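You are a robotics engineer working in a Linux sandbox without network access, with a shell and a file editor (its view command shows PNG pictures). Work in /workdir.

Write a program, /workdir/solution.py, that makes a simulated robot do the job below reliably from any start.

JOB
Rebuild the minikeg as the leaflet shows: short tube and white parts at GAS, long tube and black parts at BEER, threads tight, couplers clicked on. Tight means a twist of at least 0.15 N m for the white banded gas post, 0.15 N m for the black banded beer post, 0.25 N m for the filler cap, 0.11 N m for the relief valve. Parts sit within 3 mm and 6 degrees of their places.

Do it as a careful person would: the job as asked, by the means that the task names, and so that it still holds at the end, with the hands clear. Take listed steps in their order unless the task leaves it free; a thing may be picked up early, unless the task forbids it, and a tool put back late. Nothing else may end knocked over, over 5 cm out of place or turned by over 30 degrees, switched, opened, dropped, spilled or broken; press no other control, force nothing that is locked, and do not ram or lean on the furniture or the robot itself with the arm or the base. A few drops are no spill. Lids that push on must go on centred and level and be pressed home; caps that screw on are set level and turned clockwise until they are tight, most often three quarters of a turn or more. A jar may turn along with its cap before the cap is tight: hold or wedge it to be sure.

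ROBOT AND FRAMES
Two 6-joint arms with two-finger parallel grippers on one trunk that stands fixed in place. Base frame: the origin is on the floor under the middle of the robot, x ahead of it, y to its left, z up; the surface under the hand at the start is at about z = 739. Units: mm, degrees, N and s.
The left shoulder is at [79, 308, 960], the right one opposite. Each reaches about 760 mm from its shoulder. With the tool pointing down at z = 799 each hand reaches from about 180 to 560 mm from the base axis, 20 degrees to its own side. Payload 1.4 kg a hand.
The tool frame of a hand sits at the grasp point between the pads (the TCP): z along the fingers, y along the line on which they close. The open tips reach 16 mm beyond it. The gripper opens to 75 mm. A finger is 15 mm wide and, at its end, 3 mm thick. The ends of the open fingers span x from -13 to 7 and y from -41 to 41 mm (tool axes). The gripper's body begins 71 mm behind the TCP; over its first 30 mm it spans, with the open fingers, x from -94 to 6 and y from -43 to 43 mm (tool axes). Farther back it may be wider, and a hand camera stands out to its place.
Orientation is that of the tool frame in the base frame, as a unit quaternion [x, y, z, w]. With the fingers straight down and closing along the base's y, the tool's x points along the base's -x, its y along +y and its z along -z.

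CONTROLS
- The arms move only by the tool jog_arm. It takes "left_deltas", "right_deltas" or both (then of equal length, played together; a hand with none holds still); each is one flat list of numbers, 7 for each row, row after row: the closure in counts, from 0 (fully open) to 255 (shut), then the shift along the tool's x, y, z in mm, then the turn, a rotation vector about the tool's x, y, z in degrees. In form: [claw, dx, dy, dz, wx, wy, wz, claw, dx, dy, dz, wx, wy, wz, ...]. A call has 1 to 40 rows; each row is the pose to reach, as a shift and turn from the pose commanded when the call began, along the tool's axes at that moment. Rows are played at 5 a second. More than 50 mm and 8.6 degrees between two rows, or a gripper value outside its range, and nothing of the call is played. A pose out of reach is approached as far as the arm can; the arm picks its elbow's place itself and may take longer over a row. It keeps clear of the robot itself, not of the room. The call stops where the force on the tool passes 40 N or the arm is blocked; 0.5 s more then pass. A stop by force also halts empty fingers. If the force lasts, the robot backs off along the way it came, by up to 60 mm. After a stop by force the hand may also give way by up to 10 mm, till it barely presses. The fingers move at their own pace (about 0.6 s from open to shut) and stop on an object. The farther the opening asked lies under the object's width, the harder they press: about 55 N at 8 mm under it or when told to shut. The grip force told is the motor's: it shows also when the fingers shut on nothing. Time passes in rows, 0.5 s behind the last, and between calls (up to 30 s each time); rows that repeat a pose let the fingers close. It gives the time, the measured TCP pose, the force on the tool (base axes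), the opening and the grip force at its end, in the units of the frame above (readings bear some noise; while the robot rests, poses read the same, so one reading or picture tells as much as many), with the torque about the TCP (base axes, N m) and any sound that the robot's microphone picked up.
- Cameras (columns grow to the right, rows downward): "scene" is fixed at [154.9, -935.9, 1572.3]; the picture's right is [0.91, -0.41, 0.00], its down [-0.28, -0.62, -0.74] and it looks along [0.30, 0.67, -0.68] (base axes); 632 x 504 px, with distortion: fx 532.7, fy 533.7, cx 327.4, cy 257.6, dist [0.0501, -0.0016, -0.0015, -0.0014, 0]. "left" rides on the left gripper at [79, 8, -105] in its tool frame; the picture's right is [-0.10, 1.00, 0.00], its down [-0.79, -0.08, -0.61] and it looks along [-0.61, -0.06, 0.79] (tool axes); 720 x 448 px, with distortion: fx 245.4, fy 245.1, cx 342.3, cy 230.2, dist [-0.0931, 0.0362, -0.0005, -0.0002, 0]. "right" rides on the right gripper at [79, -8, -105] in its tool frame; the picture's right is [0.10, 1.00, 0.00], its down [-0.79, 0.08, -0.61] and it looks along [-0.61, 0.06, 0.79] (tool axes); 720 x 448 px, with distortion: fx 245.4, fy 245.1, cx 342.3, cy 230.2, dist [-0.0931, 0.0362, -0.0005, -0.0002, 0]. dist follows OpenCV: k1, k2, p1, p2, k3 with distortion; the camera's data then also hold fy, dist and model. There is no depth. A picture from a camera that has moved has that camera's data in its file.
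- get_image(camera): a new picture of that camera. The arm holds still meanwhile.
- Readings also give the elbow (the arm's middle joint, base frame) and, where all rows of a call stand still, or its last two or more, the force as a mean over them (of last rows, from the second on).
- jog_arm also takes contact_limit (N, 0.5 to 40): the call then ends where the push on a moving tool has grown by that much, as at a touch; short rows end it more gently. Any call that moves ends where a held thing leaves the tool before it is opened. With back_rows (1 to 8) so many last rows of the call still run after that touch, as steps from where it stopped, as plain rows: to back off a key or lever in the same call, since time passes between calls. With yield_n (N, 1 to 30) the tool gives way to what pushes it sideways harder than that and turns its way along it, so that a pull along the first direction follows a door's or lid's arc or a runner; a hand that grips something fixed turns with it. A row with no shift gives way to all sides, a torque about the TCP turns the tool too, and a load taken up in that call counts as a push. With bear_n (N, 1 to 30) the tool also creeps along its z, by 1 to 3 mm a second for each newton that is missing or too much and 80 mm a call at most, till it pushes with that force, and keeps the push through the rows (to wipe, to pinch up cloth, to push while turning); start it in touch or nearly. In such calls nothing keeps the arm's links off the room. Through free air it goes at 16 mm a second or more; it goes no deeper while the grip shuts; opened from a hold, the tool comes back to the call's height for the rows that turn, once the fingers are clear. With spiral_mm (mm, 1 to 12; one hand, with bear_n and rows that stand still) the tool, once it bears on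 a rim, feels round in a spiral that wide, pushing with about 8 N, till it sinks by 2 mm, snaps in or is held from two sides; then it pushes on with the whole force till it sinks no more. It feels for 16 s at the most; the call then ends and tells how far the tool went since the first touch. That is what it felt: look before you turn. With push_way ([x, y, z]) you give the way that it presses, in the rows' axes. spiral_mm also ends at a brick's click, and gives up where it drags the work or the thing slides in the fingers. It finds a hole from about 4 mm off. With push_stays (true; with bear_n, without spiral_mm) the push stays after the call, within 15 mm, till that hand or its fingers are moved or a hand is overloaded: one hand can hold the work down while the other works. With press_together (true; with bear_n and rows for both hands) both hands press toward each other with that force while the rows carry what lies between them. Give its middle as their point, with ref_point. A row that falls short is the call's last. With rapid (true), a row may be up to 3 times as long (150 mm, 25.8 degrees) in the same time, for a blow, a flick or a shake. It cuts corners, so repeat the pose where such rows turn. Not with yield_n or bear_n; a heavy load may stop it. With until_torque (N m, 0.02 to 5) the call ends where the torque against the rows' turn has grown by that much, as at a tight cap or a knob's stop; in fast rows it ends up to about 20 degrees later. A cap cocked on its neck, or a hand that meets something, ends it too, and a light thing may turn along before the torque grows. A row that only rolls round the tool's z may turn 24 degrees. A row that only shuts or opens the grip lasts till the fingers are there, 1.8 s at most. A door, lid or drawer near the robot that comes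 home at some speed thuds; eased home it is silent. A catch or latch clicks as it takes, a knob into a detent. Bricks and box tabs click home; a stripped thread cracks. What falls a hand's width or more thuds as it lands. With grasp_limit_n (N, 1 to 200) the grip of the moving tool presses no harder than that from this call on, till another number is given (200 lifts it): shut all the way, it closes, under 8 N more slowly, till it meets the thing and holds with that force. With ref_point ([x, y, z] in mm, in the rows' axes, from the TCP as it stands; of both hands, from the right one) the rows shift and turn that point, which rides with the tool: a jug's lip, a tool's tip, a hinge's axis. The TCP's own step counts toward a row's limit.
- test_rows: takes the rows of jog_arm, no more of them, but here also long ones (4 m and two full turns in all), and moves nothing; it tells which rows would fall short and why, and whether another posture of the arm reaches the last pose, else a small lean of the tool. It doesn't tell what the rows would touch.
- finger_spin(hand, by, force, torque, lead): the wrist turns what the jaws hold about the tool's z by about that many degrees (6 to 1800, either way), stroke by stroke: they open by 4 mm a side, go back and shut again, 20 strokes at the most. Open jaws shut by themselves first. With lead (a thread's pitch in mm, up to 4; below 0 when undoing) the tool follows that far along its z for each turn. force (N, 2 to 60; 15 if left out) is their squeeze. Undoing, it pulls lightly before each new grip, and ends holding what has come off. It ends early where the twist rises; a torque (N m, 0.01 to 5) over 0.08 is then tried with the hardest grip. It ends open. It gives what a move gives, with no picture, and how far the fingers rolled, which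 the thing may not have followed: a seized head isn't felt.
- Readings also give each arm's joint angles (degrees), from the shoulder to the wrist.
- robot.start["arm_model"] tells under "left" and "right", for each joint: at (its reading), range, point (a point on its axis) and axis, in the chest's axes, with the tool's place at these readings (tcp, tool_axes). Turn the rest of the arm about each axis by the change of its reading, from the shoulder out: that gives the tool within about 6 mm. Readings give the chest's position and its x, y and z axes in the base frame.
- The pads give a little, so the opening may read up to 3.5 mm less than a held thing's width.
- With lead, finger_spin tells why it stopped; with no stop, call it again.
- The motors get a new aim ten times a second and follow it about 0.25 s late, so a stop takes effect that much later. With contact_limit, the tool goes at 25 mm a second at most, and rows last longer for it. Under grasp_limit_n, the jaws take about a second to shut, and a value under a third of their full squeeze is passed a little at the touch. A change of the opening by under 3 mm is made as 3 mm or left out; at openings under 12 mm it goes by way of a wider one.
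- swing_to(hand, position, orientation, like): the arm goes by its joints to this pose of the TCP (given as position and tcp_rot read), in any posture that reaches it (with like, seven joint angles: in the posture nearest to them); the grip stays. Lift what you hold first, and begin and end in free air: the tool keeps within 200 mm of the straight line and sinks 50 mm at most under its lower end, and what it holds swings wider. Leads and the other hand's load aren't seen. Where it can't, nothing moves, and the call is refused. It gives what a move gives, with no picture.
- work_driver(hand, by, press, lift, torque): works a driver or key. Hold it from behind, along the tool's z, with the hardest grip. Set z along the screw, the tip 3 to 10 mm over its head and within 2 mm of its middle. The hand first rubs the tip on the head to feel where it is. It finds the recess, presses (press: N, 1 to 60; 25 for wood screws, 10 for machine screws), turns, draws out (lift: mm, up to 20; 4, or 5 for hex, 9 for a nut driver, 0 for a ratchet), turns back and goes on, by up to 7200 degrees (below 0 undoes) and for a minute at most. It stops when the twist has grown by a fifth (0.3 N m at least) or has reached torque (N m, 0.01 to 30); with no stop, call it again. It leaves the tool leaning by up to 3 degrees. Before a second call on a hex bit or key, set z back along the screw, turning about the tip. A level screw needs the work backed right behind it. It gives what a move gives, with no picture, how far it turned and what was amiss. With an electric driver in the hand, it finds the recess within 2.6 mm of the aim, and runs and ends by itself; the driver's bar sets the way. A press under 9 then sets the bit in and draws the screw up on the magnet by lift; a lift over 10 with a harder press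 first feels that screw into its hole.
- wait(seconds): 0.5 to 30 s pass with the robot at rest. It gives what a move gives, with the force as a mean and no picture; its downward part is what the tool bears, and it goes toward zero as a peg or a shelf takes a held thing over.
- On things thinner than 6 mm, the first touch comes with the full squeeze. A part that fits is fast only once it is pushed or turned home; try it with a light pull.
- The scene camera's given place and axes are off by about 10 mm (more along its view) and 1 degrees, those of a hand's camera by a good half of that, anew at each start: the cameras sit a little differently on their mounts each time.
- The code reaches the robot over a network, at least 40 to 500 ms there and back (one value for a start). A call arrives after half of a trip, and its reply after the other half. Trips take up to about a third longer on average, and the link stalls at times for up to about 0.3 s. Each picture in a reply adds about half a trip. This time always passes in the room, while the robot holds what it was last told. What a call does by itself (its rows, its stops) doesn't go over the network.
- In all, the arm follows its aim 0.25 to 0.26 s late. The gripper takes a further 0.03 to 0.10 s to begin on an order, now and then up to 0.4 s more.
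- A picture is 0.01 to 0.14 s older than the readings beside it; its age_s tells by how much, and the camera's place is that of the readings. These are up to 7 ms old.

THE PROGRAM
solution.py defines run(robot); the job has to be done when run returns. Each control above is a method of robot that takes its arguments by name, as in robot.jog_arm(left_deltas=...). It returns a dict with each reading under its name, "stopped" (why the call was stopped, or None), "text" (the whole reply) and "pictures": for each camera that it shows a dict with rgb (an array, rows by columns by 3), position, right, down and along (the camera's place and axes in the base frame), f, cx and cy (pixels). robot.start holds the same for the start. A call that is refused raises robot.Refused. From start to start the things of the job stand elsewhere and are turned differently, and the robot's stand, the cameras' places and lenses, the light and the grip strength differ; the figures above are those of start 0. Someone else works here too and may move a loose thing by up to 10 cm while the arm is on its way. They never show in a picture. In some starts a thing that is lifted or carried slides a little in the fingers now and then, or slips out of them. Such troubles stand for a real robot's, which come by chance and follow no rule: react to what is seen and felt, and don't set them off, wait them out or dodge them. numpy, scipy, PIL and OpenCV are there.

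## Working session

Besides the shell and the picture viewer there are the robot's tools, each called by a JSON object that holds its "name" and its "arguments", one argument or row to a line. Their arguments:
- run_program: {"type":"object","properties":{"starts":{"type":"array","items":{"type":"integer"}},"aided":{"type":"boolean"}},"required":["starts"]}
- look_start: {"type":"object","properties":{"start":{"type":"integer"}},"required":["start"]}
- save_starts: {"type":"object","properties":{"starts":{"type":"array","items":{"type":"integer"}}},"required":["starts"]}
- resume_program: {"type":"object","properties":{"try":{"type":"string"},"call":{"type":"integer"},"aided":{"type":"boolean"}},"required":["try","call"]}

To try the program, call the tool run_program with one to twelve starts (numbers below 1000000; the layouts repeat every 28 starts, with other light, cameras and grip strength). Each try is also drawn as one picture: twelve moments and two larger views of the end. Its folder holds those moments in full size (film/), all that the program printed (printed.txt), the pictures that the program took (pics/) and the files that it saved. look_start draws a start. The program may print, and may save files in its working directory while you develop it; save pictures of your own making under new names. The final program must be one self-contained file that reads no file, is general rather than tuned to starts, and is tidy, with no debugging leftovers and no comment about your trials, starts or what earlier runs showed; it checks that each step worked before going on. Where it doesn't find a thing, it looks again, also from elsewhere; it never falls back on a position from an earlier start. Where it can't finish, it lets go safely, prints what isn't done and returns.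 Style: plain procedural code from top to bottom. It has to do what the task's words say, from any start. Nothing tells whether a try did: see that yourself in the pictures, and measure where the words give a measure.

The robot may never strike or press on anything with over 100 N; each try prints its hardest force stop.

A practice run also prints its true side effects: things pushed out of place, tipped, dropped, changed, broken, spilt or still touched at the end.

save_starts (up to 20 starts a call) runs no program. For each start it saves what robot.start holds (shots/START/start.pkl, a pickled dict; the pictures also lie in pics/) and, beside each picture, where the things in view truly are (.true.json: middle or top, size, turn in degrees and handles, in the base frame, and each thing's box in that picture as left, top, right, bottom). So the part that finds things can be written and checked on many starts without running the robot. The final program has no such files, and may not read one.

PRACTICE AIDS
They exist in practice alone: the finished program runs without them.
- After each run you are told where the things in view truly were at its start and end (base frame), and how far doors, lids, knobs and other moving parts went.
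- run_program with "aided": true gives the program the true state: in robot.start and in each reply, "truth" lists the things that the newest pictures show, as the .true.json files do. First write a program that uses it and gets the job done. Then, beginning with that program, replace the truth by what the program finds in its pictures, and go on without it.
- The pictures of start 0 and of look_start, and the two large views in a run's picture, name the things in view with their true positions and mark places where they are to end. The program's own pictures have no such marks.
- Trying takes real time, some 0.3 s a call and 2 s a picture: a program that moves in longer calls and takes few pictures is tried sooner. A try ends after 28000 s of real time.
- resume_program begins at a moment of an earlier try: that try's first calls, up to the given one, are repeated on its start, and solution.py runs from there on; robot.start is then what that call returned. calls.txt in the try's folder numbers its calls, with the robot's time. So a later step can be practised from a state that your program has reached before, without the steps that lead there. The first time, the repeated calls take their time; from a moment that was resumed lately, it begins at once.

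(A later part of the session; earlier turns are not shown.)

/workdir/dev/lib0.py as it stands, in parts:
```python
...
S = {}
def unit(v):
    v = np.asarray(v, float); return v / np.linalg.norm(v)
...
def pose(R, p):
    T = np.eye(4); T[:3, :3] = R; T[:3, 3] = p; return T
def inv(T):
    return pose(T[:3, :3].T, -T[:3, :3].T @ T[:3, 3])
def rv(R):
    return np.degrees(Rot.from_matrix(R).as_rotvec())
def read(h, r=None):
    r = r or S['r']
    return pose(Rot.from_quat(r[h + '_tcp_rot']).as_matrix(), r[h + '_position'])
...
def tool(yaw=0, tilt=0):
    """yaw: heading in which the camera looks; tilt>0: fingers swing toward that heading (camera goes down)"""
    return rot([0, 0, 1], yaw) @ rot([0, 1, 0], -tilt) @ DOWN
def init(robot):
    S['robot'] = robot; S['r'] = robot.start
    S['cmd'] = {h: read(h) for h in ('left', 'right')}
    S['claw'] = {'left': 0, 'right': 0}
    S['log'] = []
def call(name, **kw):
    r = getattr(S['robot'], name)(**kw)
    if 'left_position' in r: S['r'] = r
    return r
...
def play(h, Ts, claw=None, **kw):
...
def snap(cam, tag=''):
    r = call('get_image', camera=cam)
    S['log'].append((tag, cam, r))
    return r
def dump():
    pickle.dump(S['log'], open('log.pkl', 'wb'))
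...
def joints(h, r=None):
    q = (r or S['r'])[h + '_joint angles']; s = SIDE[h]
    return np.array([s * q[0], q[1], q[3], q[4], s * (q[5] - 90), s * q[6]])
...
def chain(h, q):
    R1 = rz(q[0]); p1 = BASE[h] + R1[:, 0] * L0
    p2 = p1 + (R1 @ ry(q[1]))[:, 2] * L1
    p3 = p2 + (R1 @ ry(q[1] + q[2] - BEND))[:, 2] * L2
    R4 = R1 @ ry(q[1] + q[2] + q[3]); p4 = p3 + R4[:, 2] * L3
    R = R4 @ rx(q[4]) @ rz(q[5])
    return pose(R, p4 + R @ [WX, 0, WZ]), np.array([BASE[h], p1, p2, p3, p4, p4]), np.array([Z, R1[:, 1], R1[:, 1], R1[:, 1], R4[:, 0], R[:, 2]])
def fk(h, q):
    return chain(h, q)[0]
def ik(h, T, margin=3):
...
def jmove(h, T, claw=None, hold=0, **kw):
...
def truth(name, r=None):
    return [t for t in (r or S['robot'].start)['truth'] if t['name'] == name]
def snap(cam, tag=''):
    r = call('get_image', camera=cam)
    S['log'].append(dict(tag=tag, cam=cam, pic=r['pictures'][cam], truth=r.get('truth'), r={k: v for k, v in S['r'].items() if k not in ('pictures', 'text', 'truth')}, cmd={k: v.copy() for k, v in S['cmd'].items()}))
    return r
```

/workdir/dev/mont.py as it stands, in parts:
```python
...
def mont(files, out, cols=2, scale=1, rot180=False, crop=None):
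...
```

View /workdir/tmp/a.png

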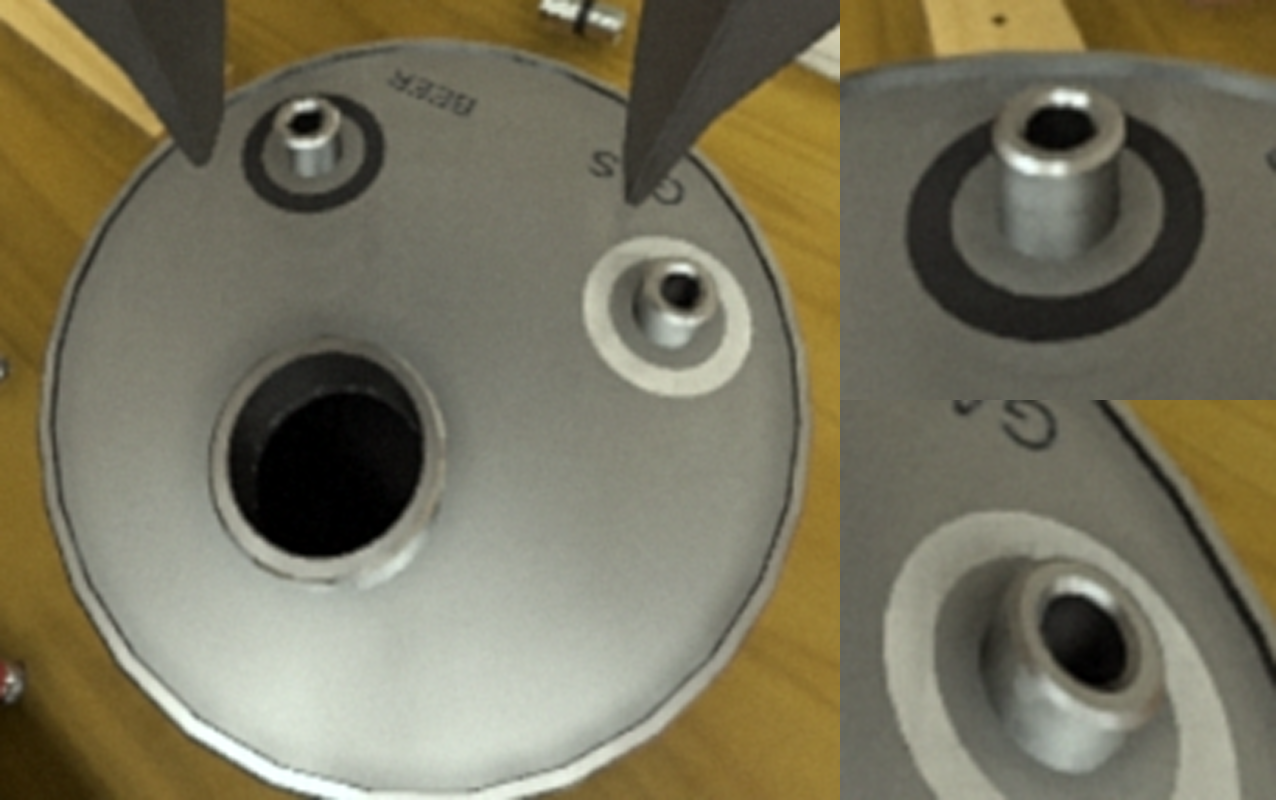

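```bash
cd /workdir; cat > dev/ba.py <<'E'
import sys; sys.path.insert(0,'/workdir/dev')
from lib0 import *
import scipy.sparse as sp, scipy.sparse.linalg as spl
def Kmat(p): return np.array([[p['f'],0,p['cx']],[0,p['fy'],p['cy']],[0,0,1.]])
def camT(p):
    U,_,V=np.linalg.svd(np.c_[p['right'],p['down'],p['along']]); return pose(U@V,p['position'])
def undist(p,uv):
    return cv2.undistortPointsIter(np.asarray(uv,float).reshape(-1,1,2),Kmat(p),np.asarray(p['dist']),None,None,(3,30,1e-6)).reshape(-1,2)
def skew(v):
    M=np.zeros(v.shape[:-1]+(3,3)); M[...,0,1]=-v[...,2];M[...,0,2]=v[...,1];M[...,1,0]=v[...,2];M[...,1,2]=-v[...,0];M[...,2,0]=-v[...,1];M[...,2,1]=v[...,0]; return M
def run_ba(d):
    L=pickle.load(open(d+'/log.pkl','rb')); L=[e for e in L if e['cam']!='scene']
    sift=cv2.SIFT_create(2500,contrastThreshold=0.012)
    F=[]
    for e in L:
        g=cv2.cvtColor(e['pic']['rgb'],cv2.COLOR_RGB2GRAY)
        m=np.full(g.shape,255,np.uint8)
        cv2.fillPoly(m,[np.array([[265,175],[300,185],[305,330],[380,330],[380,185],[425,175],[555,335],[495,448],[185,448],[115,335]])],0)
        k,de=sift.detectAndCompute(g,m)
        de=np.sqrt(de/de.sum(1,keepdims=True))
        F.append((undist(e['pic'],[x.pt for x in k]),de.astype(np.float32)))
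    Ts=[camT(e['pic']) for e in L]; n=len(L)
    par={}
    def find(a):
        while par.setdefault(a,a)!=a: par[a]=par[par[a]]; a=par[a]
        return a
    for i in range(n):
        for j in range(i):
            s=F[i][1]@F[j][1].T; b=s.argmax(1); v1=s.max(1); mut=s.argmax(0)[b]==np.arange(len(b)); s[np.arange(len(b)),b]=0; v2=s.max(1)
            ok=np.where(mut&(np.sqrt(np.maximum(2-2*v1,0))<0.78*np.sqrt(2-2*v2)))[0]
            if len(ok)<15: continue
            a_,b_=F[i][0][ok],F[j][0][b[ok]]
            E,m=cv2.findEssentialMat(a_,b_,np.eye(3),cv2.USAC_FAST,0.999,1.0/245)
            if m is None or m.sum()<15: continue
            ra=np.c_[a_,np.ones(len(a_))]@Ts[i][:3,:3].T; rb=np.c_[b_,np.ones(len(a_))]@Ts[j][:3,:3].T
            ra/=np.linalg.norm(ra,axis=1)[:,None]; rb/=np.linalg.norm(rb,axis=1)[:,None]
            ep=np.abs(np.cross(ra,rb)@unit(Ts[i][:3,3]-Ts[j][:3,3]))
            for o in ok[(m.ravel()>0)&(ep<0.2)]: par[find((i,o))]=find((j,b[o]))
    tr={}
    for a in list(par): tr.setdefault(find(a),[]).append(a)
    ci=[];pi=[];uv=[];P=[]
    for t in tr.values():
        if len(t)<3 or len({a for a,_ in t})<len(t): continue
        A=np.zeros((3,3));B=np.zeros(3);rs=[]
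        for a,o in t:
            r=unit(Ts[a][:3,:3]@np.r_[F[a][0][o],1]); M=np.eye(3)-np.outer(r,r); A+=M;B+=M@Ts[a][:3,3]; rs.append(r)
        if np.linalg.eigvalsh(A)[0]/len(t)<0.005: continue
        p=np.linalg.solve(A,B)
        if min(unit(p-Ts[a][:3,3])@r for (a,o),r in zip(t,rs))<0.98: continue
        for a,o in t: ci.append(a);pi.append(len(P));uv.append(F[a][0][o])
        P.append(p)
    ci=np.array(ci);pi=np.array(pi);uv=np.array(uv);P=np.array(P)
    R=np.array([T[:3,:3] for T in Ts]);C=np.array([T[:3,3] for T in Ts]);R0=R.copy();C0=C.copy()
    for it,sc in enumerate([20,20,10,10,5,5,3,2,1.5,1,1,1,.7,.7,.7,.7,.7,.7,.7,.7]):
        dd=P[pi]-C[ci]; c=np.einsum('nji,nj->ni',R[ci],dd); c[:,2]=np.maximum(c[:,2],10)
        res=(c[:,:2]/c[:,2:]-uv)*245
        Jp=np.zeros((len(c),2,3));Jp[:,0,0]=Jp[:,1,1]=1/c[:,2];Jp[:,:,2]=-c[:,:2]/c[:,2:]**2
        JP=245*Jp@R[ci].transpose(0,2,1); JC=np.concatenate([-JP,JP@skew(dd)],2)
        e=np.linalg.norm(res,axis=1); w=np.sqrt(1/(1+(e/sc)**2))
        rows=np.arange(2*len(c)).reshape(-1,2,1)
        J=sp.coo_matrix(((np.concatenate([JC,JP],2)*w[:,None,None]).ravel(),(np.broadcast_to(rows,(len(c),2,9)).ravel(),np.broadcast_to(np.c_[ci[:,None]*6+np.arange(6),6*n+pi[:,None]*3+np.arange(3)][:,None,:],(len(c),2,9)).ravel())),shape=(2*len(c),6*n+3*len(P))).tocsr()
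        pw=np.r_[np.tile([1/30]*3+[1/0.1]*3,n),np.full(3*len(P),1e-3)]**2
        x0=np.r_[np.c_[C-C0,Rot.from_matrix(R@R0.transpose(0,2,1)).as_rotvec()].ravel(),np.zeros(3*len(P))]
        dx=spl.spsolve((J.T@J+sp.diags(pw)).tocsc(),-J.T@(res*w[:,None]).ravel()-pw*x0)
        dc=dx[:6*n].reshape(-1,6);C+=dc[:,:3];R=Rot.from_rotvec(dc[:,3:]).as_matrix()@R;P+=dx[6*n:].reshape(-1,3)
    cnt=np.bincount(ci[e<1],minlength=n)
    print(d,len(P),len(ci),np.median(e),cnt)
    pickle.dump(dict(R=R,C=C,P=P,cnt=cnt),open(d+'/ba.pkl','wb'))
if __name__=='__main__':
    for d in sys.argv[1:]: run_ba(d)
E
export OMP_NUM_THREADS=1; time (python3 dev/ba.py runs/006_start1 runs/006_start6 & python3 dev/ba.py runs/006_start9; wait)
```

```text
runs/006_start9 1457 8022 0.3681747118218792 [305 327 155 295 167 175  97 145 164 176  17  86  31  85  76  30 170  94 167  58 127 171 156 225 261  37  30  13  15  38 160 122 168 124 209 251 114 122 123
  63 120 110  96 111 251  65  78 109  43   6  12  14]
runs/006_start1 1453 8128 0.36287094580271834 [303  29 235 204 142 165 120  48 122  45 155  13  52  96  94 108  79  65 129 106 165 162 159 289 351 112  18  26  16  91 194 191  62 171 199 214 122 107  62
 120 146 110 131 147 230 152 117 183   2  24  28  33]
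runs/006_start6 1384 7361 0.35067215695948223 [209 265 157 241 122  91  60  95 141  87 139  66  38  36  34  44  43 150 144  99 102  86 104 204 159  49  30  28 141 184 191 140 193 145 105  73 167 163 150
  60 100 195 145 104 130  51 148 136  35  16   4  24]
real	2m21.555s
user	3m45.813s
sys	0m4.309s
```

```bash
cd /workdir; cat > dev/fitk.py <<'E'
import sys; sys.path.insert(0,'/workdir/dev')
from ba import *
from scipy.optimize import least_squares
def grav(h,q):
    T,P,A=chain(h,q)
    ms=[(1.47,(P[1]+P[2])/2,1),(0.98,(P[2]+P[3])/2,2),(0.47,(P[3]+P[4])/2,3),(0.40,P[4]+T[:3,2]*30,4),(0.7,P[4]+T[:3,2]*80,5)]
    t=np.zeros(6)
    for m,c,k in ms:
        for j in range(k+1): t[j]+=np.cross((c-P[j])/1000,[0,0,-9.81*m])@A[j]
    return t
def load(d):
    L=[e for e in pickle.load(open(d+'/log.pkl','rb')) if e['cam']!='scene']; B=pickle.load(open(d+'/ba.pkl','rb'))
    D=[]
    for i,e in enumerate(L):
        if B['cnt'][i]<30: continue
        h=e['cam']; q=joints(h,e['r']); Tc=camT(e['pic'])
        D.append(dict(h=h,q=q,M=inv(fk(h,q))@Tc,Tc=Tc,B=pose(B['R'][i],B['C'][i]),g=grav(h,q),dq=ik(h,e['cmd'][h],0)-q,i=i))
    return D
if __name__=='__main__':
  for d in sys.argv[1:]:
    D=load(d)
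    for use in ('o','om','omg','omgb','omgbs'):
        def f(x):
            G=Rot.from_rotvec(np.radians(x[3:6])).as_matrix(); out=[]
            for e in D:
                y=x[7:37] if e['h']=='left' else x[37:67]
                q=e['q']+y[:6]+('g' in use)*y[12:18]*e['g']+('b' in use)*y[18:24]*np.tanh(e['g']/0.1)+('s' in use)*y[24:30]*np.tanh(e['dq']/0.1)
                T=fk(e['h'],q)@e['M']
                if 'm' in use: T=T@pose(Rot.from_rotvec(np.radians(y[9:12])).as_matrix(),y[6:9])
                c=G@(e['B'][:3,3]-[400,0,900])*(1+x[6]/100)+[400,0,900]+x[:3]
                out.append(np.r_[T[:3,3]-c,4*rv(T[:3,:3]@(G@e['B'][:3,:3]).T)])
            return np.r_[np.ravel(out),x[:7]*0.001,x[7:]*0.1]
        s=least_squares(f,np.zeros(67),loss='soft_l1',max_nfev=12); r=s.fun[:6*len(D)].reshape(-1,6)
        print(d,use,'rms',np.sqrt((r**2).mean(0))/[1,1,1,4,4,4])
        if use in('omgb',):
            print(s.x[:7]); print(s.x[7:37].reshape(-1,6)[:4]); print(s.x[37:].reshape(-1,6)[:4])
E
export OMP_NUM_THREADS=1; time python3 dev/fitk.py runs/006_start1 runs/006_start6 runs/006_start9
```

```text
runs/006_start1 o rms [2.95 2.9  1.39 0.29 0.28 0.22]
runs/006_start1 om rms [0.61 0.65 0.64 0.13 0.15 0.14]
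runs/006_start1 omg rms [0.62 0.6  0.55 0.09 0.09 0.15]
runs/006_start1 omgb rms [0.61 0.59 0.55 0.09 0.09 0.15]
[ -9.4    6.92 -14.5    0.88   2.66   2.42   0.69]
[[ 0.88  0.13 -0.64  3.13  0.06 -2.  ]
 [-1.25 -2.64  1.03 -0.4  -0.63  0.5 ]
 [-0.    0.04  0.31 -0.23  0.58 -0.  ]
 [ 0.    0.13 -0.64  0.48  0.03  0.  ]]
[[ 0.01  0.06  0.06  0.89 -1.94 -4.31]
 [-3.98 -5.42  7.61 -0.41 -1.45  1.29]
 [ 0.    0.05  0.05  0.2  -0.12  0.  ]
 [-0.    0.06  0.06  0.17  0.19  0.  ]]
runs/006_start1 omgbs rms [0.98 1.26 1.06 0.17 0.1  0.14]
runs/006_start6 o rms [4.35 5.71 3.22 0.22 0.25 0.18]
runs/006_start6 om rms [1.85 1.21 1.91 0.16 0.17 0.17]
runs/006_start6 omg rms [2.01 1.22 1.85 0.12 0.11 0.17]
runs/006_start6 omgb rms [2.22 1.26 1.85 0.16 0.17 0.17]
[-11.14   3.47  -3.48   1.18   1.77  -0.85  -0.02]
[[-0.75 -0.09 -1.27  3.31 -1.16 -0.64]
 [-0.85  1.82 -7.35 -0.21 -0.52  0.56]
 [ 0.    0.05  0.31  0.09 -0.35  0.  ]
 [-0.   -0.09 -1.27  0.84  0.26 -0.  ]]
[[-0.07 -0.19  0.53  4.29  0.25  0.38]
 [-0.84 -6.99 18.65 -0.35 -1.05  1.32]
 [ 0.    0.05 -0.4   0.58 -0.47  0.  ]
 [ 0.   -0.19  0.53  0.25  0.2   0.  ]]
runs/006_start6 omgbs rms [2.15 1.06 1.91 0.22 0.22 0.12]
runs/006_start9 o rms [2.34 2.64 1.32 0.35 0.37 0.23]
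runs/006_start9 om rms [0.71 0.66 0.61 0.12 0.18 0.14]
runs/006_start9 omg rms [0.68 0.62 0.47 0.06 0.1  0.16]
runs/006_start9 omgb rms [1.79 1.96 1.83 0.26 0.2  0.23]
[-0.88 -0.5  -0.59 -0.3   0.47  0.23  0.95]
[[-0.34 -0.71 -0.05  0.82 -0.72  1.25]
 [ 1.04 -0.24 -0.69  0.27  0.82 -0.67]
 [ 0.    0.09  0.01  0.41  0.05  0.  ]
 [-0.   -0.71 -0.05  0.81  0.11 -0.  ]]
[[-1.23  0.66  0.02  1.75  0.2  -1.55]
 [-0.37  0.58  1.08 -0.6   0.22 -0.9 ]
 [ 0.   -0.1  -0.09 -0.22 -0.22  0.  ]
 [-0.    0.66  0.02  0.84 -0.19  0.  ]]
runs/006_start9 omgbs rms [1.56 1.96 1.77 0.26 0.22 0.25]
real	0m45.688s
user	0m45.548s
sys	0m0.100s
```

```bash
cd /workdir; sed -i "s/loss='soft_l1',max_nfev=12/method='lm',xtol=1e-4,ftol=1e-4/; s/('o','om','omg','omgb','omgbs')/('om','omg','omgb','omgbs')/; s/if use in('omgb',)/if use in('omgbs',)/; s/reshape(-1,6)\[:4\]/reshape(-1,6)/g" dev/fitk.py; export OMP_NUM_THREADS=1; time python3 dev/fitk.py runs/006_start1 runs/006_start6 runs/006_start9
```

```text
runs/006_start1 om rms [0.61 0.65 0.63 0.13 0.15 0.14]
runs/006_start1 omg rms [0.61 0.6  0.54 0.09 0.09 0.15]
runs/006_start1 omgb rms [0.6  0.59 0.54 0.09 0.09 0.15]
runs/006_start1 omgbs rms [0.49 0.48 0.48 0.08 0.07 0.09]
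[ -9.68   6.76 -13.59   0.86   2.66   2.41   0.44]
[[ 0.85  0.   -0.48  3.02  0.07 -1.9 ]
 [-1.68 -1.93  0.82 -0.4  -0.55  0.4 ]
 [ 0.    0.07  0.26 -0.18  0.37  0.  ]
 [ 0.    0.   -0.48  0.51  0.06  0.  ]
 [-0.11 -0.07 -0.02 -0.01 -0.04 -0.05]]
[[ 0.05  0.02  0.01  0.92 -1.91 -4.32]
 [-3.96 -4.75  7.52 -0.4  -1.48  1.34]
 [ 0.    0.05  0.07  0.08 -0.06  0.  ]
 [ 0.    0.02  0.01  0.23  0.15  0.  ]
 [-0.14 -0.06 -0.04 -0.05 -0.06 -0.06]]
runs/006_start6 om rms [1.62 1.26 1.82 0.17 0.17 0.16]
runs/006_start6 omg rms [1.51 1.14 1.78 0.12 0.11 0.17]
runs/006_start6 omgb rms [1.51 1.13 1.78 0.11 0.11 0.17]
runs/006_start6 omgbs rms [1.44 1.   1.78 0.1  0.11 0.1 ]
[-10.06   5.82  -8.92   1.16   1.87  -0.58  -0.45]
[[-0.4  -0.24  0.39  2.62 -1.05 -0.46]
 [-1.35  1.53 -6.15 -0.23 -0.45  0.45]
 [ 0.    0.07 -0.04  0.37  0.26  0.  ]
 [ 0.   -0.24  0.39  0.18  0.11  0.  ]
 [-0.12 -0.09 -0.03  0.01 -0.02 -0.03]]
[[ 0.21 -0.01  0.88  3.07  0.17  0.39]
 [ 0.39 -6.17 19.74 -0.46 -1.05  1.31]
 [ 0.    0.05 -0.37  0.98  0.37  0.  ]
 [ 0.   -0.01  0.88  0.19  0.18  0.  ]
 [-0.14  0.03  0.05  0.12 -0.03 -0.08]]
runs/006_start9 om rms [0.7  0.67 0.62 0.13 0.18 0.14]
runs/006_start9 omg rms [0.66 0.63 0.48 0.06 0.1  0.16]
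runs/006_start9 omgb rms [0.66 0.62 0.47 0.06 0.09 0.16]
runs/006_start9 omgbs rms [0.54 0.45 0.44 0.05 0.07 0.09]
[-8.17 -6.47 -9.66 -0.88  1.98  0.18 -0.02]
[[-0.75 -0.12 -0.27 -0.11  0.59  0.23]
 [ 1.88 -1.06 -0.36  0.3   0.91 -0.53]
 [ 0.    0.05  0.16  0.04  0.93  0.  ]
 [ 0.   -0.12 -0.27  1.28 -0.02  0.  ]
 [-0.14 -0.    0.02 -0.02 -0.03 -0.04]]
[[-1.    0.11 -0.67  3.68 -0.14 -2.03]
 [-0.24 -0.38  8.49 -0.76 -0.31 -0.13]
 [ 0.    0.03  0.26  0.03  0.17  0.  ]
 [ 0.    0.11 -0.67  0.18  0.15  0.  ]
 [-0.12 -0.05 -0.   -0.05 -0.11 -0.06]]
real	0m18.752s
user	0m18.492s
sys	0m0.113s
```

```bash
cd /workdir; cat > dev/fr.py <<'E'
import sys; sys.path.insert(0,'/workdir/dev')
from fitk import *
for d in sys.argv[1:]:
  L=pickle.load(open(d+'/log.pkl','rb'))
  for h in ('left','right'):
    E=[e for e in L if e['cam']==h]
    q=np.array([ik(h,read(h,e['r']),-5) for e in E]); c=np.array([ik(h,e['cmd'][h],0) for e in E]); g=np.array([grav(h,x) for x in q])[1:]
    mv=np.diff(q,axis=0); dq=(c-q)[1:]
    print(d,h)
    for j in range(6):
        ok=abs(mv[:,j])>1.5; s=np.sign(mv[ok,j]); A=np.c_[np.ones(ok.sum()),s]
        if j in (1,2,3,4): A=np.c_[A,g[ok,j],s*abs(g[ok,j])]
        x=np.linalg.lstsq(A,dq[ok,j],rcond=None)[0]
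        print('  ',j,x,'res %.2f'%np.std(dq[ok,j]-A@x),'g %.1f..%.1f'%(g[:,j].min(),g[:,j].max()))
E
python3 dev/fr.py runs/006_start1 runs/006_start9
```

```text
runs/006_start1 left
   0 [-0.03  0.14] res 0.14 g 0.0..0.0
   1 [-0.45  0.37  0.03  0.05] res 0.31 g 5.4..11.6
   2 [-7.75  1.37  1.38 -0.14] res 0.52 g 5.2..6.1
   3 [ 0.67  0.12 -1.25  0.58] res 0.36 g 0.1..1.0
   4 [-0.03  0.49  0.36  0.63] res 0.12 g -0.3..0.4
   5 [0.01 0.33] res 0.17 g -0.0..0.0
runs/006_start1 right
   0 [0.   0.22] res 0.17 g 0.0..0.0
   1 [-0.04  0.18 -0.01  0.06] res 0.25 g 1.6..10.3
   2 [-0.89 -3.05  0.17  0.64] res 0.35 g 5.0..6.0
   3 [-0.3   0.44  0.14  0.37] res 0.30 g -0.1..1.1
   4 [ 0.04  0.39 -0.13  0.09] res 0.17 g -0.3..0.3
   5 [-0.02  0.4 ] res 0.20 g -0.0..0.0
runs/006_start9 left
   0 [0.07 0.21] res 0.20 g 0.0..0.0
   1 [-0.87 -1.32  0.07  0.21] res 0.37 g 4.3..11.7
   2 [-1.81 -1.06  0.28  0.31] res 0.80 g 5.2..6.0
   3 [ 0.2   0.12 -0.27  0.72] res 0.49 g 0.1..1.0
   4 [ 0.07  0.39 -0.28  0.59] res 0.14 g -0.4..0.3
   5 [-0.01  0.36] res 0.22 g -0.0..0.0
runs/006_start9 right
   0 [0.06 0.21] res 0.23 g 0.0..0.0
   1 [-0.1   0.45  0.03  0.03] res 0.42 g 0.4..10.4
   2 [-2.58 -1.81  0.4   0.44] res 0.46 g 5.1..6.0
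   3 [ 0.32  0.18 -0.14  0.55] res 0.39 g -0.0..1.0
   4 [ 0.08  0.4  -0.48 -0.67] res 0.15 g -0.3..0.3
   5 [0.07 0.42] res 0.31 g -0.0..0.0
```

```bash
cd /workdir; cat > dev/e4.py <<'E'
def run(robot):
    init(robot)
    h='right'; out=[]
    for T in (pose(tool(30,0),[420,-150,960]),pose(tool(-10,40),[500,-300,900])):
        jmove(h,T); q0=ik(h,T)
        def rec(): out.append((S['r']['clock'],ik(h,S['cmd'][h],0)-q0,ik(h,read(h),0)-q0,S['r'][h+'_force'],S['r'][h+'_torque']))
        rec()
        for s in (0.5,2,5): call('wait',seconds=s); rec()
        for a in list(np.arange(0,2.01,.2))+list(np.arange(1.8,-2.01,-.2))+list(np.arange(-1.9,1.01,.1)):
            play(h,[fk(h,q0+a*np.array([.5,1,-1,1,1,1]))]); rec()
    pickle.dump(out,open('out.pkl','wb'))
E
cat dev/lib0.py dev/e4.py > solution.py
```

```text
(no output)
```

{"name": "run_program", "arguments": {
  "starts": [1]
}}

```text
start 1: the program ran to its end; ended at 128 s after 130 calls; force stops 0; side effects: none; picture: runs/007_start1/film.png
truly, at the start (base frame, mm): minikeg middle [434.0, -54.0, 815.0], turned 49.0 degrees; short gas tube middle [603.0, 30.0, 765.0], turned 66.0 degrees; poppet valve middle [254.0, 35.0, 745.0], turned -14.0 degrees; long beer tube middle [595.0, 210.0, 810.0], turned -79.0 degrees; poppet valve middle [244.0, 102.0, 753.0], turned 23.0 degrees; sealing ring middle [250.0, 37.0, 743.0], turned 91.0 degrees; white banded gas post middle [272.0, 325.0, 752.0], turned -67.0 degrees; gas coupler middle [428.0, -236.0, 753.0], turned 158.0 degrees; black banded beer post middle [651.0, 319.0, 752.0], turned 64.0 degrees; beer coupler middle [522.0, -268.0, 753.0], turned 70.0 degrees; filler cap middle [328.0, -283.0, 753.0], turned -20.0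 degrees; relief valve middle [475.0, 288.0, 750.0], turned 106.0 degrees; parts block middle [427.0, 195.0, 748.0], turned -90.0 degrees; tube rack middle [601.0, 179.0, 757.0], turned -79.0 degrees
truly, at the end (base frame, mm): minikeg middle [434.0, -54.0, 815.0], turned 49.0 degrees; short gas tube middle [603.0, 30.0, 765.0], turned 66.0 degrees; poppet valve middle [254.0, 35.0, 745.0], turned -14.0 degrees; long beer tube middle [595.0, 210.0, 810.0], turned -79.0 degrees; poppet valve middle [244.0, 102.0, 753.0], turned 23.0 degrees; sealing ring middle [250.0, 37.0, 743.0], turned 91.0 degrees; white banded gas post middle [272.0, 325.0, 752.0], turned -67.0 degrees; gas coupler middle [428.0, -236.0, 753.0], turned 158.0 degrees; black banded beer post middle [651.0, 319.0, 752.0], turned 64.0 degrees; beer coupler middle [522.0, -268.0, 753.0], turned 70.0 degrees; filler cap middle [328.0, -283.0, 753.0], turned -20.0 degrees; relief valve middle [475.0, 288.0, 750.0], turned 106.0 degrees; leaflet middle [742.0, -350.0, 872.0], turned -85.0 degrees; parts block middle [427.0, 195.0, 748.0], turned -90.0 degrees; tube rack middle [601.0, 179.0, 757.0], turned -79.0 degrees
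```

```bash
cd /workdir; cat > dev/plot.py <<'E'
import cv2,numpy as np
COL=[(0,0,255),(0,160,0),(255,0,0),(0,160,200),(200,0,200),(160,160,0),(0,0,0)]
def plot(series,W=420,H=300,title=''):
    im=np.full((H,W,3),255,np.uint8)
    xs=np.concatenate([s[0] for s in series]);ys=np.concatenate([s[1] for s in series])
    x0,x1,y0,y1=xs.min(),xs.max()+1e-9,ys.min(),ys.max()+1e-9
    f=lambda x,y:(int(40+(x-x0)/(x1-x0)*(W-50)),int(H-20-(y-y0)/(y1-y0)*(H-35)))
    for t in np.linspace(0,1,5):
        x=x0+t*(x1-x0);y=y0+t*(y1-y0)
        cv2.line(im,f(x,y0),f(x,y1),(225,)*3);cv2.line(im,f(x0,y),f(x1,y),(225,)*3)
        cv2.putText(im,'%.3g'%x,(f(x,y0)[0]-18,H-5),0,.35,0);cv2.putText(im,'%.3g'%y,(0,f(x0,y)[1]+4),0,.35,0)
    for k,(x,y) in enumerate(series):
        P=[f(a,b) for a,b in zip(x,y)]; cv2.polylines(im,[np.array(P)],False,COL[k%7],1,cv2.LINE_AA)
        for p in P: cv2.circle(im,p,2,COL[k%7],-1)
    cv2.putText(im,title,(45,11),0,.4,0)
    return im
E
python3 - <<'E'
import sys,pickle,glob; sys.path.insert(0,'dev')
from plot import *; from mont import mont
o=pickle.load(open(sorted(glob.glob('runs/*_start1'))[-1]+'/out.pkl','rb'))
c=np.array([x[1] for x in o]);q=np.array([x[2] for x in o]);n=len(o)//2
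np.set_printoptions(precision=2,suppress=True); print(q[:4],q[n:n+4])
mont([plot([(c[:n,j],q[:n,j]),(c[n:,j],q[n:,j])],title='J%d'%(j+1)) for j in range(6)],'tmp/a.png',3)
E
```

```text
[[ 0.41 -1.44  1.79 -0.87 -0.38  0.39]
 [ 0.42 -1.37  1.62 -0.87 -0.25  0.29]
 [ 0.42 -1.37  1.62 -0.87 -0.25  0.29]
 [ 0.42 -1.37  1.62 -0.87 -0.25  0.29]] [[ 0.23  0.81 -0.71  0.56 -0.49 -0.41]
 [ 0.22  0.82 -0.72  0.57 -0.39 -0.46]
 [ 0.22  0.82 -0.72  0.57 -0.39 -0.46]
 [ 0.22  0.82 -0.72  0.57 -0.39 -0.46]]
```

View /workdir/tmp/a.png

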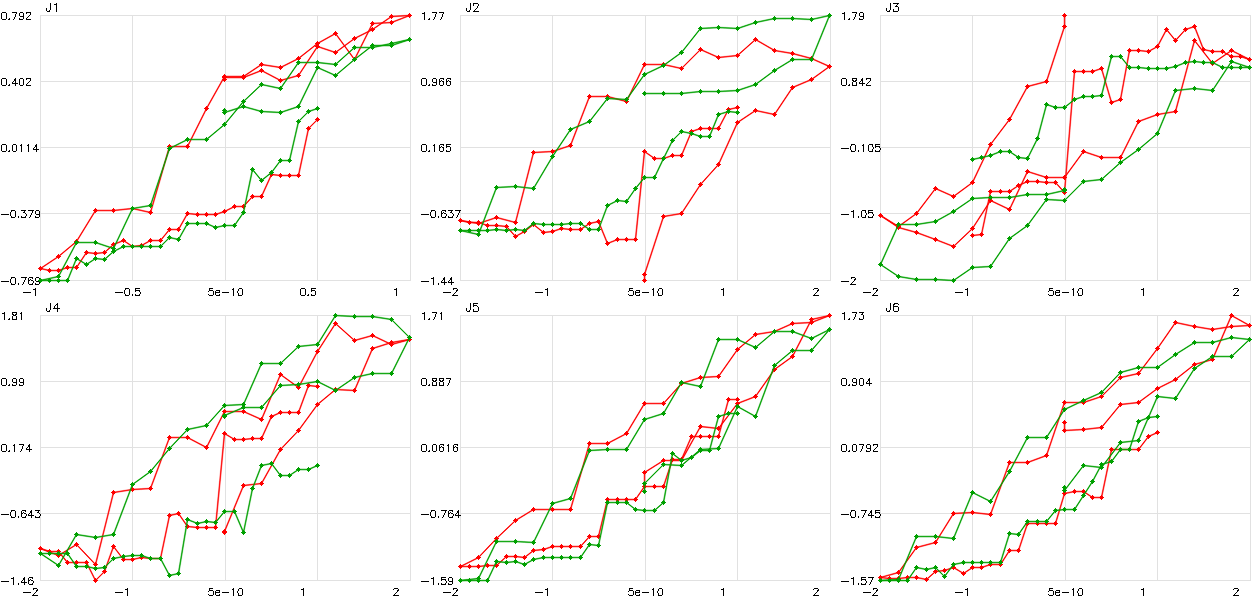

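```bash
cd /workdir; cat >> dev/lib0.py <<'E'
def jac(h, q, p=None):
    T, P, A = chain(h, q); p = T[:3, 3] if p is None else p
    return np.r_[np.cross(A, p - P).T * np.pi / 180, A.T]
def qread(h, r=None):
    r = r or S['r']; q = joints(h, r); T, P, A = chain(h, q); M = read(h, r); J = jac(h, q)
    res = np.r_[(M[:3, 3] - T[:3, 3]) / .05, rv(M[:3, :3] @ T[:3, :3].T) / .05, np.zeros(6)]
    return q + np.linalg.lstsq(np.r_[J / .05, np.eye(6) / .04], res, rcond=None)[0]
def qplay(h, qs, claw=None, **kw):
    return play(h, [fk(h, q) for q in qs], claw, **kw)
E
cat > dev/e5.py <<'E'
def run(robot):
    init(robot)
    h='right'; out=[]; rng=np.random.default_rng(0)
    T=pose(tool(30,0),[420,-150,960]); jmove(h,T); q0=ik(h,T)
    def rec(tag,tgt): out.append((tag,S['r']['clock'],tgt,ik(h,S['cmd'][h],0),qread(h),S['r'][h+'_force'],S['r'][h+'_torque']))
    mode=int(truth('minikeg')[0]['centre'][0])
    D=np.array([.3,.8,.8,.55,.45,.4])
    if mode==434:
        for name,seq in (('d1',[3,-2.6,2.2,-1.9,1.6,-1.4,1.2,-1,.8,0]),('d2',[2,2,-1.6,-1.6,1.3,1.3,-1.1,-1.1,.9,.9,-.7,-.7,0]),('d3',[(-1)**i*(3-i*.12) for i in range(22)]+[0])):
            for k in range(14):
                t=q0+rng.normal(size=6)*.7
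                qplay(h,[t+a*D*[1,1,-1,1,1,1] for a in seq]); rec(name,t)
    elif mode==344:
        for name,seq in (('a1',[3,3,0,0]),('a2',[4,4,3,2,1,0,0]),('a3',[6,6,0,0,0]),('a4',[3,0,0,0])):
            for k in range(16):
                t=q0+rng.normal(size=6)*.2
                qplay(h,[t-a*D*[1,1,-1,1,1,1] for a in seq]); rec(name,t)
    else:
        for j in (0,1,2,3,4):
            for a in (1,1.3,1.6,2,2.5,3):
                for s in (1,1,-1,-1):
                    q=qread(h); e=np.eye(6)[j]*D*a*s
                    qplay(h,[q,q+e,q]); rec((j,a*s),q)
    pickle.dump(out,open('out.pkl','wb'))
E
cat dev/lib0.py dev/e5.py > solution.py
```

```text
(no output)
```

{"name": "run_program", "arguments": {
  "starts": [1,6,9],
  "aided": true
}}

```text
start 1: the program ran to its end; ended at 158 s after 43 calls; force stops 0; side effects: none; picture: runs/008_start1/film.png
truly, at the start (base frame, mm): minikeg middle [434.0, -54.0, 815.0], turned 49.0 degrees; short gas tube middle [603.0, 30.0, 765.0], turned 66.0 degrees; poppet valve middle [254.0, 35.0, 745.0], turned -14.0 degrees; long beer tube middle [595.0, 210.0, 810.0], turned -79.0 degrees; poppet valve middle [244.0, 102.0, 753.0], turned 23.0 degrees; sealing ring middle [250.0, 37.0, 743.0], turned 91.0 degrees; white banded gas post middle [272.0, 325.0, 752.0], turned -67.0 degrees; gas coupler middle [428.0, -236.0, 753.0], turned 158.0 degrees; black banded beer post middle [651.0, 319.0, 752.0], turned 64.0 degrees; beer coupler middle [522.0, -268.0, 753.0], turned 70.0 degrees; filler cap middle [328.0, -283.0, 753.0], turned -20.0 degrees; relief valve middle [475.0, 288.0, 750.0], turned 106.0 degrees; parts block middle [427.0, 195.0, 748.0], turned -90.0 degrees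; tube rack middle [601.0, 179.0, 757.0], turned -79.0 degrees
truly, at the end (base frame, mm): minikeg middle [434.0, -54.0, 815.0], turned 49.0 degrees; short gas tube middle [603.0, 30.0, 765.0], turned 66.0 degrees; poppet valve middle [254.0, 35.0, 745.0], turned -14.0 degrees; long beer tube middle [595.0, 210.0, 810.0], turned -79.0 degrees; poppet valve middle [244.0, 102.0, 753.0], turned 23.0 degrees; sealing ring middle [250.0, 37.0, 743.0], turned 91.0 degrees; white banded gas post middle [272.0, 325.0, 752.0], turned -67.0 degrees; gas coupler middle [428.0, -236.0, 753.0], turned 158.0 degrees; black banded beer post middle [651.0, 319.0, 752.0], turned 64.0 degrees; beer coupler middle [522.0, -268.0, 753.0], turned 70.0 degrees; filler cap middle [328.0, -283.0, 753.0], turned -20.0 degrees; relief valve middle [475.0, 288.0, 750.0], turned 106.0 degrees; parts block middle [427.0, 195.0, 748.0], turned -90.0 degrees; tube rack middle [601.0, 179.0, 757.0], turned -79.0 degrees; leaflet middle [742.0, -350.0, 872.0], turned -85.0 degrees

start 6: the program ran to its end; ended at 123 s after 65 calls; force stops 0; side effects: none; picture: runs/008_start6/film.png
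truly, at the start (base frame, mm): minikeg middle [344.0, -79.0, 812.0], turned 111.0 degrees; short gas tube middle [570.0, 8.0, 762.0], turned 16.0 degrees; poppet valve middle [486.0, -11.0, 749.0], turned -137.0 degrees; long beer tube middle [478.0, 216.0, 807.0], turned -89.0 degrees; poppet valve middle [270.0, 286.0, 749.0], turned 18.0 degrees; sealing ring middle [247.0, -296.0, 740.0], turned 80.0 degrees; white banded gas post middle [626.0, 195.0, 748.0], turned 25.0 degrees; gas coupler middle [541.0, -96.0, 749.0], turned 36.0 degrees; black banded beer post middle [401.0, 335.0, 748.0], turned -53.0 degrees; beer coupler middle [414.0, -350.0, 749.0], turned -12.0 degrees; filler cap middle [416.0, -424.0, 750.0], turned -83.0 degrees; relief valve middle [200.0, 252.0, 746.0], turned -6.0 degrees; parts block middle [368.0, 180.0, 745.0], turned -91.0 degrees; tube rack middle [479.0, 184.0, 754.0], turned -89.0 degrees
truly, at the end (base frame, mm): minikeg middle [344.0, -79.0, 812.0], turned 111.0 degrees; short gas tube middle [570.0, 8.0, 762.0], turned 16.0 degrees; poppet valve middle [486.0, -11.0, 749.0], turned -137.0 degrees; long beer tube middle [478.0, 216.0, 807.0], turned -89.0 degrees; poppet valve middle [270.0, 286.0, 749.0], turned 18.0 degrees; sealing ring middle [247.0, -296.0, 740.0], turned 80.0 degrees; white banded gas post middle [626.0, 195.0, 748.0], turned 25.0 degrees; gas coupler middle [541.0, -96.0, 749.0], turned 36.0 degrees; black banded beer post middle [401.0, 335.0, 748.0], turned -53.0 degrees; beer coupler middle [414.0, -350.0, 749.0], turned -12.0 degrees; filler cap middle [416.0, -424.0, 750.0], turned -83.0 degrees; relief valve middle [200.0, 252.0, 746.0], turned -6.0 degrees; parts block middle [368.0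, 180.0, 745.0], turned -91.0 degrees; tube rack middle [479.0, 184.0, 754.0], turned -89.0 degrees; leaflet middle [706.0, -309.0, 868.0], turned -87.0 degrees

start 9: the program ran to its end; ended at 179 s after 121 calls; force stops 0; side effects: kh keg is still touched; picture: runs/008_start9/film.png
truly, at the start (base frame, mm): minikeg middle [388.0, -60.0, 811.0], turned 84.0 degrees; short gas tube middle [687.0, 81.0, 761.0], turned -46.0 degrees; poppet valve middle [462.0, 276.0, 749.0], turned -155.0 degrees; long beer tube middle [539.0, 216.0, 806.0], turned -103.0 degrees; poppet valve middle [621.0, 119.0, 749.0], turned 127.0 degrees; sealing ring middle [320.0, -245.0, 739.0], turned 64.0 degrees; white banded gas post middle [287.0, 87.0, 748.0], turned -31.0 degrees; gas coupler middle [584.0, -111.0, 749.0], turned 148.0 degrees; black banded beer post middle [282.0, 251.0, 748.0], turned -20.0 degrees; beer coupler middle [534.0, -298.0, 749.0], turned 160.0 degrees; filler cap middle [578.0, -203.0, 749.0], turned 59.0 degrees; relief valve middle [598.0, 66.0, 745.0], turned 46.0 degrees; parts block middle [434.0, 184.0, 744.0], turned -88.0 degrees; tube rack middle [531.0, 185.0, 753.0], turned -103.0 degrees
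truly, at the end (base frame, mm): minikeg middle [388.0, -60.0, 811.0], turned 84.0 degrees; short gas tube middle [687.0, 81.0, 761.0], turned -46.0 degrees; long beer tube middle [539.0, 216.0, 806.0], turned -103.0 degrees; poppet valve middle [621.0, 119.0, 749.0], turned 127.0 degrees; sealing ring middle [320.0, -245.0, 739.0], turned 64.0 degrees; white banded gas post middle [287.0, 87.0, 748.0], turned -31.0 degrees; gas coupler middle [584.0, -111.0, 749.0], turned 148.0 degrees; black banded beer post middle [282.0, 251.0, 748.0], turned -20.0 degrees; beer coupler middle [534.0, -298.0, 749.0], turned 160.0 degrees; filler cap middle [578.0, -203.0, 749.0], turned 59.0 degrees; relief valve middle [598.0, 66.0, 745.0], turned 46.0 degrees; parts block middle [434.0, 184.0, 744.0], turned -88.0 degrees; tube rack middle [531.0, 185.0, 753.0], turned -103.0 degrees; leaflet middle [749.0, -391.0, 868.0], turned -86.0 degrees
```

```bash
cd /workdir; python3 - <<'E'
import sys,pickle,glob; sys.path.insert(0,'dev')
from lib0 import *
h='right'
for s in (1,6):
    o=pickle.load(open(sorted(glob.glob(f'runs/*_start{s}'))[-1]+'/out.pkl','rb'))
    for n in sorted({x[0] for x in o}):
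        e=np.array([x[4]-x[2] for x in o if x[0]==n])[1:]; p=np.array([fk(h,x[4])[:3,3]-fk(h,x[2])[:3,3] for x in o if x[0]==n])[1:]
        print(n,e.mean(0),e.std(0),p.mean(0),p.std(0))
    tau=np.array([(jac(h,x[4]).T@np.r_[np.array(x[5])*180/np.pi/1000,x[6]]) for x in o]); dq=np.radians([x[3]-x[4] for x in o])
    print('kp',[np.polyfit(dq[:,j],tau[:,j],1).round(2) for j in range(6)], (tau*dq).sum(0)/(dq*dq).sum(0))
o=pickle.load(open(sorted(glob.glob(f'runs/*_start9'))[-1]+'/out.pkl','rb'))
for j in range(5):
    print(j,np.array([(x[4]-x[2])[j] for x in o if x[0][0]==j]), np.abs([np.delete(x[4]-x[2],j) for x in o if x[0][0]==j]).max(0))
E
```

```text
d1 [0.02 0.01 0.09 0.06 0.01 0.  ] [0.09 0.18 0.28 0.19 0.06 0.08] [-0.58 -0.13 -0.37] [0.49 0.6  0.94]
d2 [ 0.04  0.08  0.22 -0.07 -0.03 -0.06] [0.07 0.2  0.23 0.17 0.08 0.1 ] [-0.61  0.08 -1.35] [0.51 0.57 1.31]
d3 [ 0.03 -0.    0.16  0.01 -0.04 -0.11] [0.05 0.13 0.13 0.11 0.05 0.11] [-0.64 -0.04 -0.58] [0.6  0.45 0.52]
kp [array([27.21, -0.02]), array([-1.33,  0.37]), array([-51.33,   0.44]), array([-51.06,   0.4 ]), array([-1.51,  0.01]), array([-2.82, -0.  ])] [  32.99  -13.63 -103.21  -43.35    0.96   -3.13]
a1 [-0.25 -0.71  0.45 -0.3  -0.39 -0.34] [0.1  0.23 0.39 0.22 0.1  0.12] [-0.03 -0.87  2.72] [0.74 0.73 1.2 ]
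a2 [-0.22 -0.72  0.58 -0.45 -0.48 -0.3 ] [0.06 0.21 0.33 0.23 0.1  0.15] [-0.08 -0.41  2.18] [0.47 0.38 0.82]
a3 [-0.26 -0.92  0.62 -0.5  -0.38 -0.32] [0.09 0.25 0.43 0.24 0.13 0.12] [ 0.2  -0.89  3.29] [0.61 0.75 1.25]
a4 [-0.14 -0.78  0.88 -0.46 -0.32 -0.29] [0.1  0.26 0.45 0.31 0.11 0.08] [-1.08 -0.72  1.48] [0.5  0.66 1.24]
kp [array([-51.95,  -0.06]), array([-17.62,   1.02]), array([2.78, 1.92]), array([-13.  ,   1.65]), array([1.09, 0.06]), array([-0.05, -0.03])] [ -65.12   50.1  -115.77  147.97    9.07   -4.94]
0 [ 0.12  0.03  0.07 -0.04  0.01 -0.04  0.    0.09  0.02 -0.04  0.06  0.05 -0.11 -0.01  0.06 -0.02  0.03  0.04 -0.13  0.07  0.02  0.17  0.07 -0.09] [0.22 0.77 0.52 0.04 0.16]
1 [-0.03  0.02  0.   -0.05  0.11 -0.04 -0.06  0.01  0.01 -0.02  0.01  0.02  0.24  0.26  0.05 -0.06  1.23  0.44 -0.12 -0.29  0.46  0.11 -0.88 -0.39] [0.18 1.04 0.73 0.14 0.08]
2 [ 0.38  0.3  -0.04 -0.03  0.8   0.65 -0.71  0.01  1.21  1.03 -0.29  0.39  0.38 -0.19 -0.49 -0.33  0.53  0.78  0.38 -0.14  0.53  0.31 -0.68 -0.68] [0.17 0.08 0.47 0.07 0.09]
3 [-0.07  0.1  -0.6  -0.23 -0.26  0.29 -0.6  -0.29  0.1   0.07 -0.45 -0.57 -0.44 -0.3  -0.44 -0.39 -0.16 -0.15 -0.49 -0.58 -0.18 -0.42 -0.61 -0.48] [0.2  0.09 0.64 0.12 0.04]
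4 [-0.   -0.01 -0.08 -0.15 -0.05  0.   -0.05 -0.13 -0.01  0.1  -0.23 -0.18  0.11  0.04 -0.33 -0.3   0.26  0.17 -0.34 -0.3  -0.02  0.01 -0.5  -0.51] [0.21 0.08 0.35 0.37 0.1 ]
```

```bash
cd /workdir; python3 - <<'E'
import sys,pickle,glob; sys.path.insert(0,'dev')
from lib0 import *
from plot import *; from mont import mont
h='right'
o=pickle.load(open('runs/007_start1/out.pkl','rb'));n=len(o)//2
ims=[]
q0=ik(h,pose(tool(30,0),[420,-150,960])); o=o[:n]
tau=np.array([(jac(h,x[2]+q0).T@np.r_[np.array(x[3])*180/np.pi/1000,x[4]]) for x in o]); dq=np.array([x[1]-x[2] for x in o]); t=np.arange(n)
ims+=[plot([(t,dq[:,j]),(t,-tau[:,j])],title='J%d cmd-q, -tau'%(j+1),H=200) for j in range(6)]
o=pickle.load(open('runs/008_start9/out.pkl','rb'))[:60]; t=np.arange(len(o))
tau=np.array([(jac(h,x[4]).T@np.r_[np.array(x[5])*180/np.pi/1000,x[6]]) for x in o]); dq=np.array([x[3]-x[4] for x in o])
ims+=[plot([(t,dq[:,j]),(t,-tau[:,j])],title='J%d cmd-q, -tau'%(j+1),H=200) for j in range(6)]
mont(ims,'tmp/a.png',3)
E
```

```text
(no output)
```

View /workdir/tmp/a.png

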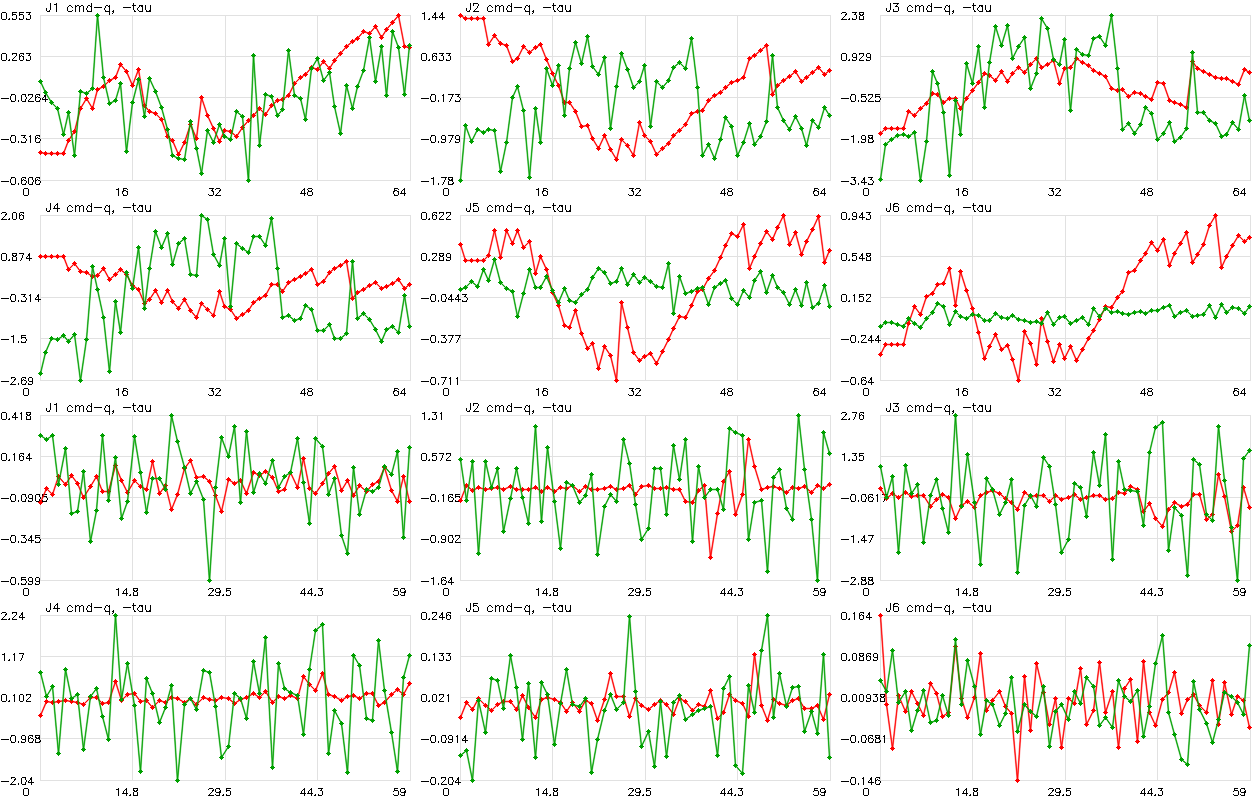

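```bash
cd /workdir; cat > dev/e6.py <<'E'
def run(robot):
    init(robot)
    jmove('left',pose(tool(-60,0),[300,380,900])); jmove('right',pose(tool(0,0),[380,-480,900]))
    for h in ('left','right'):
        for c in (255,200,130,0):
            r=play(h,[S['cmd'][h]]*2,c); print(c,r[h+'_gripper_width'],r[h+'_grip_force']); snap(h,'own')
    jmove('left',pose(tool(-60,0),[300,380,1000])); jmove('right',pose(tool(0,0),[380,-480,1000]))
    jmove('left',pose(tool(-80,50),[380,40,1090]))
    for yaw,c in ((-60,0),(0,0),(10,200),(55,0),(100,0),(100,200),(135,200)):
        jmove('right',pose(tool(yaw,0),[370,-140,990]),c,hold=2); snap('left','other')
    snap('scene')
    dump()
E
cat dev/lib0.py dev/e6.py > solution.py
```

```text
(no output)
```

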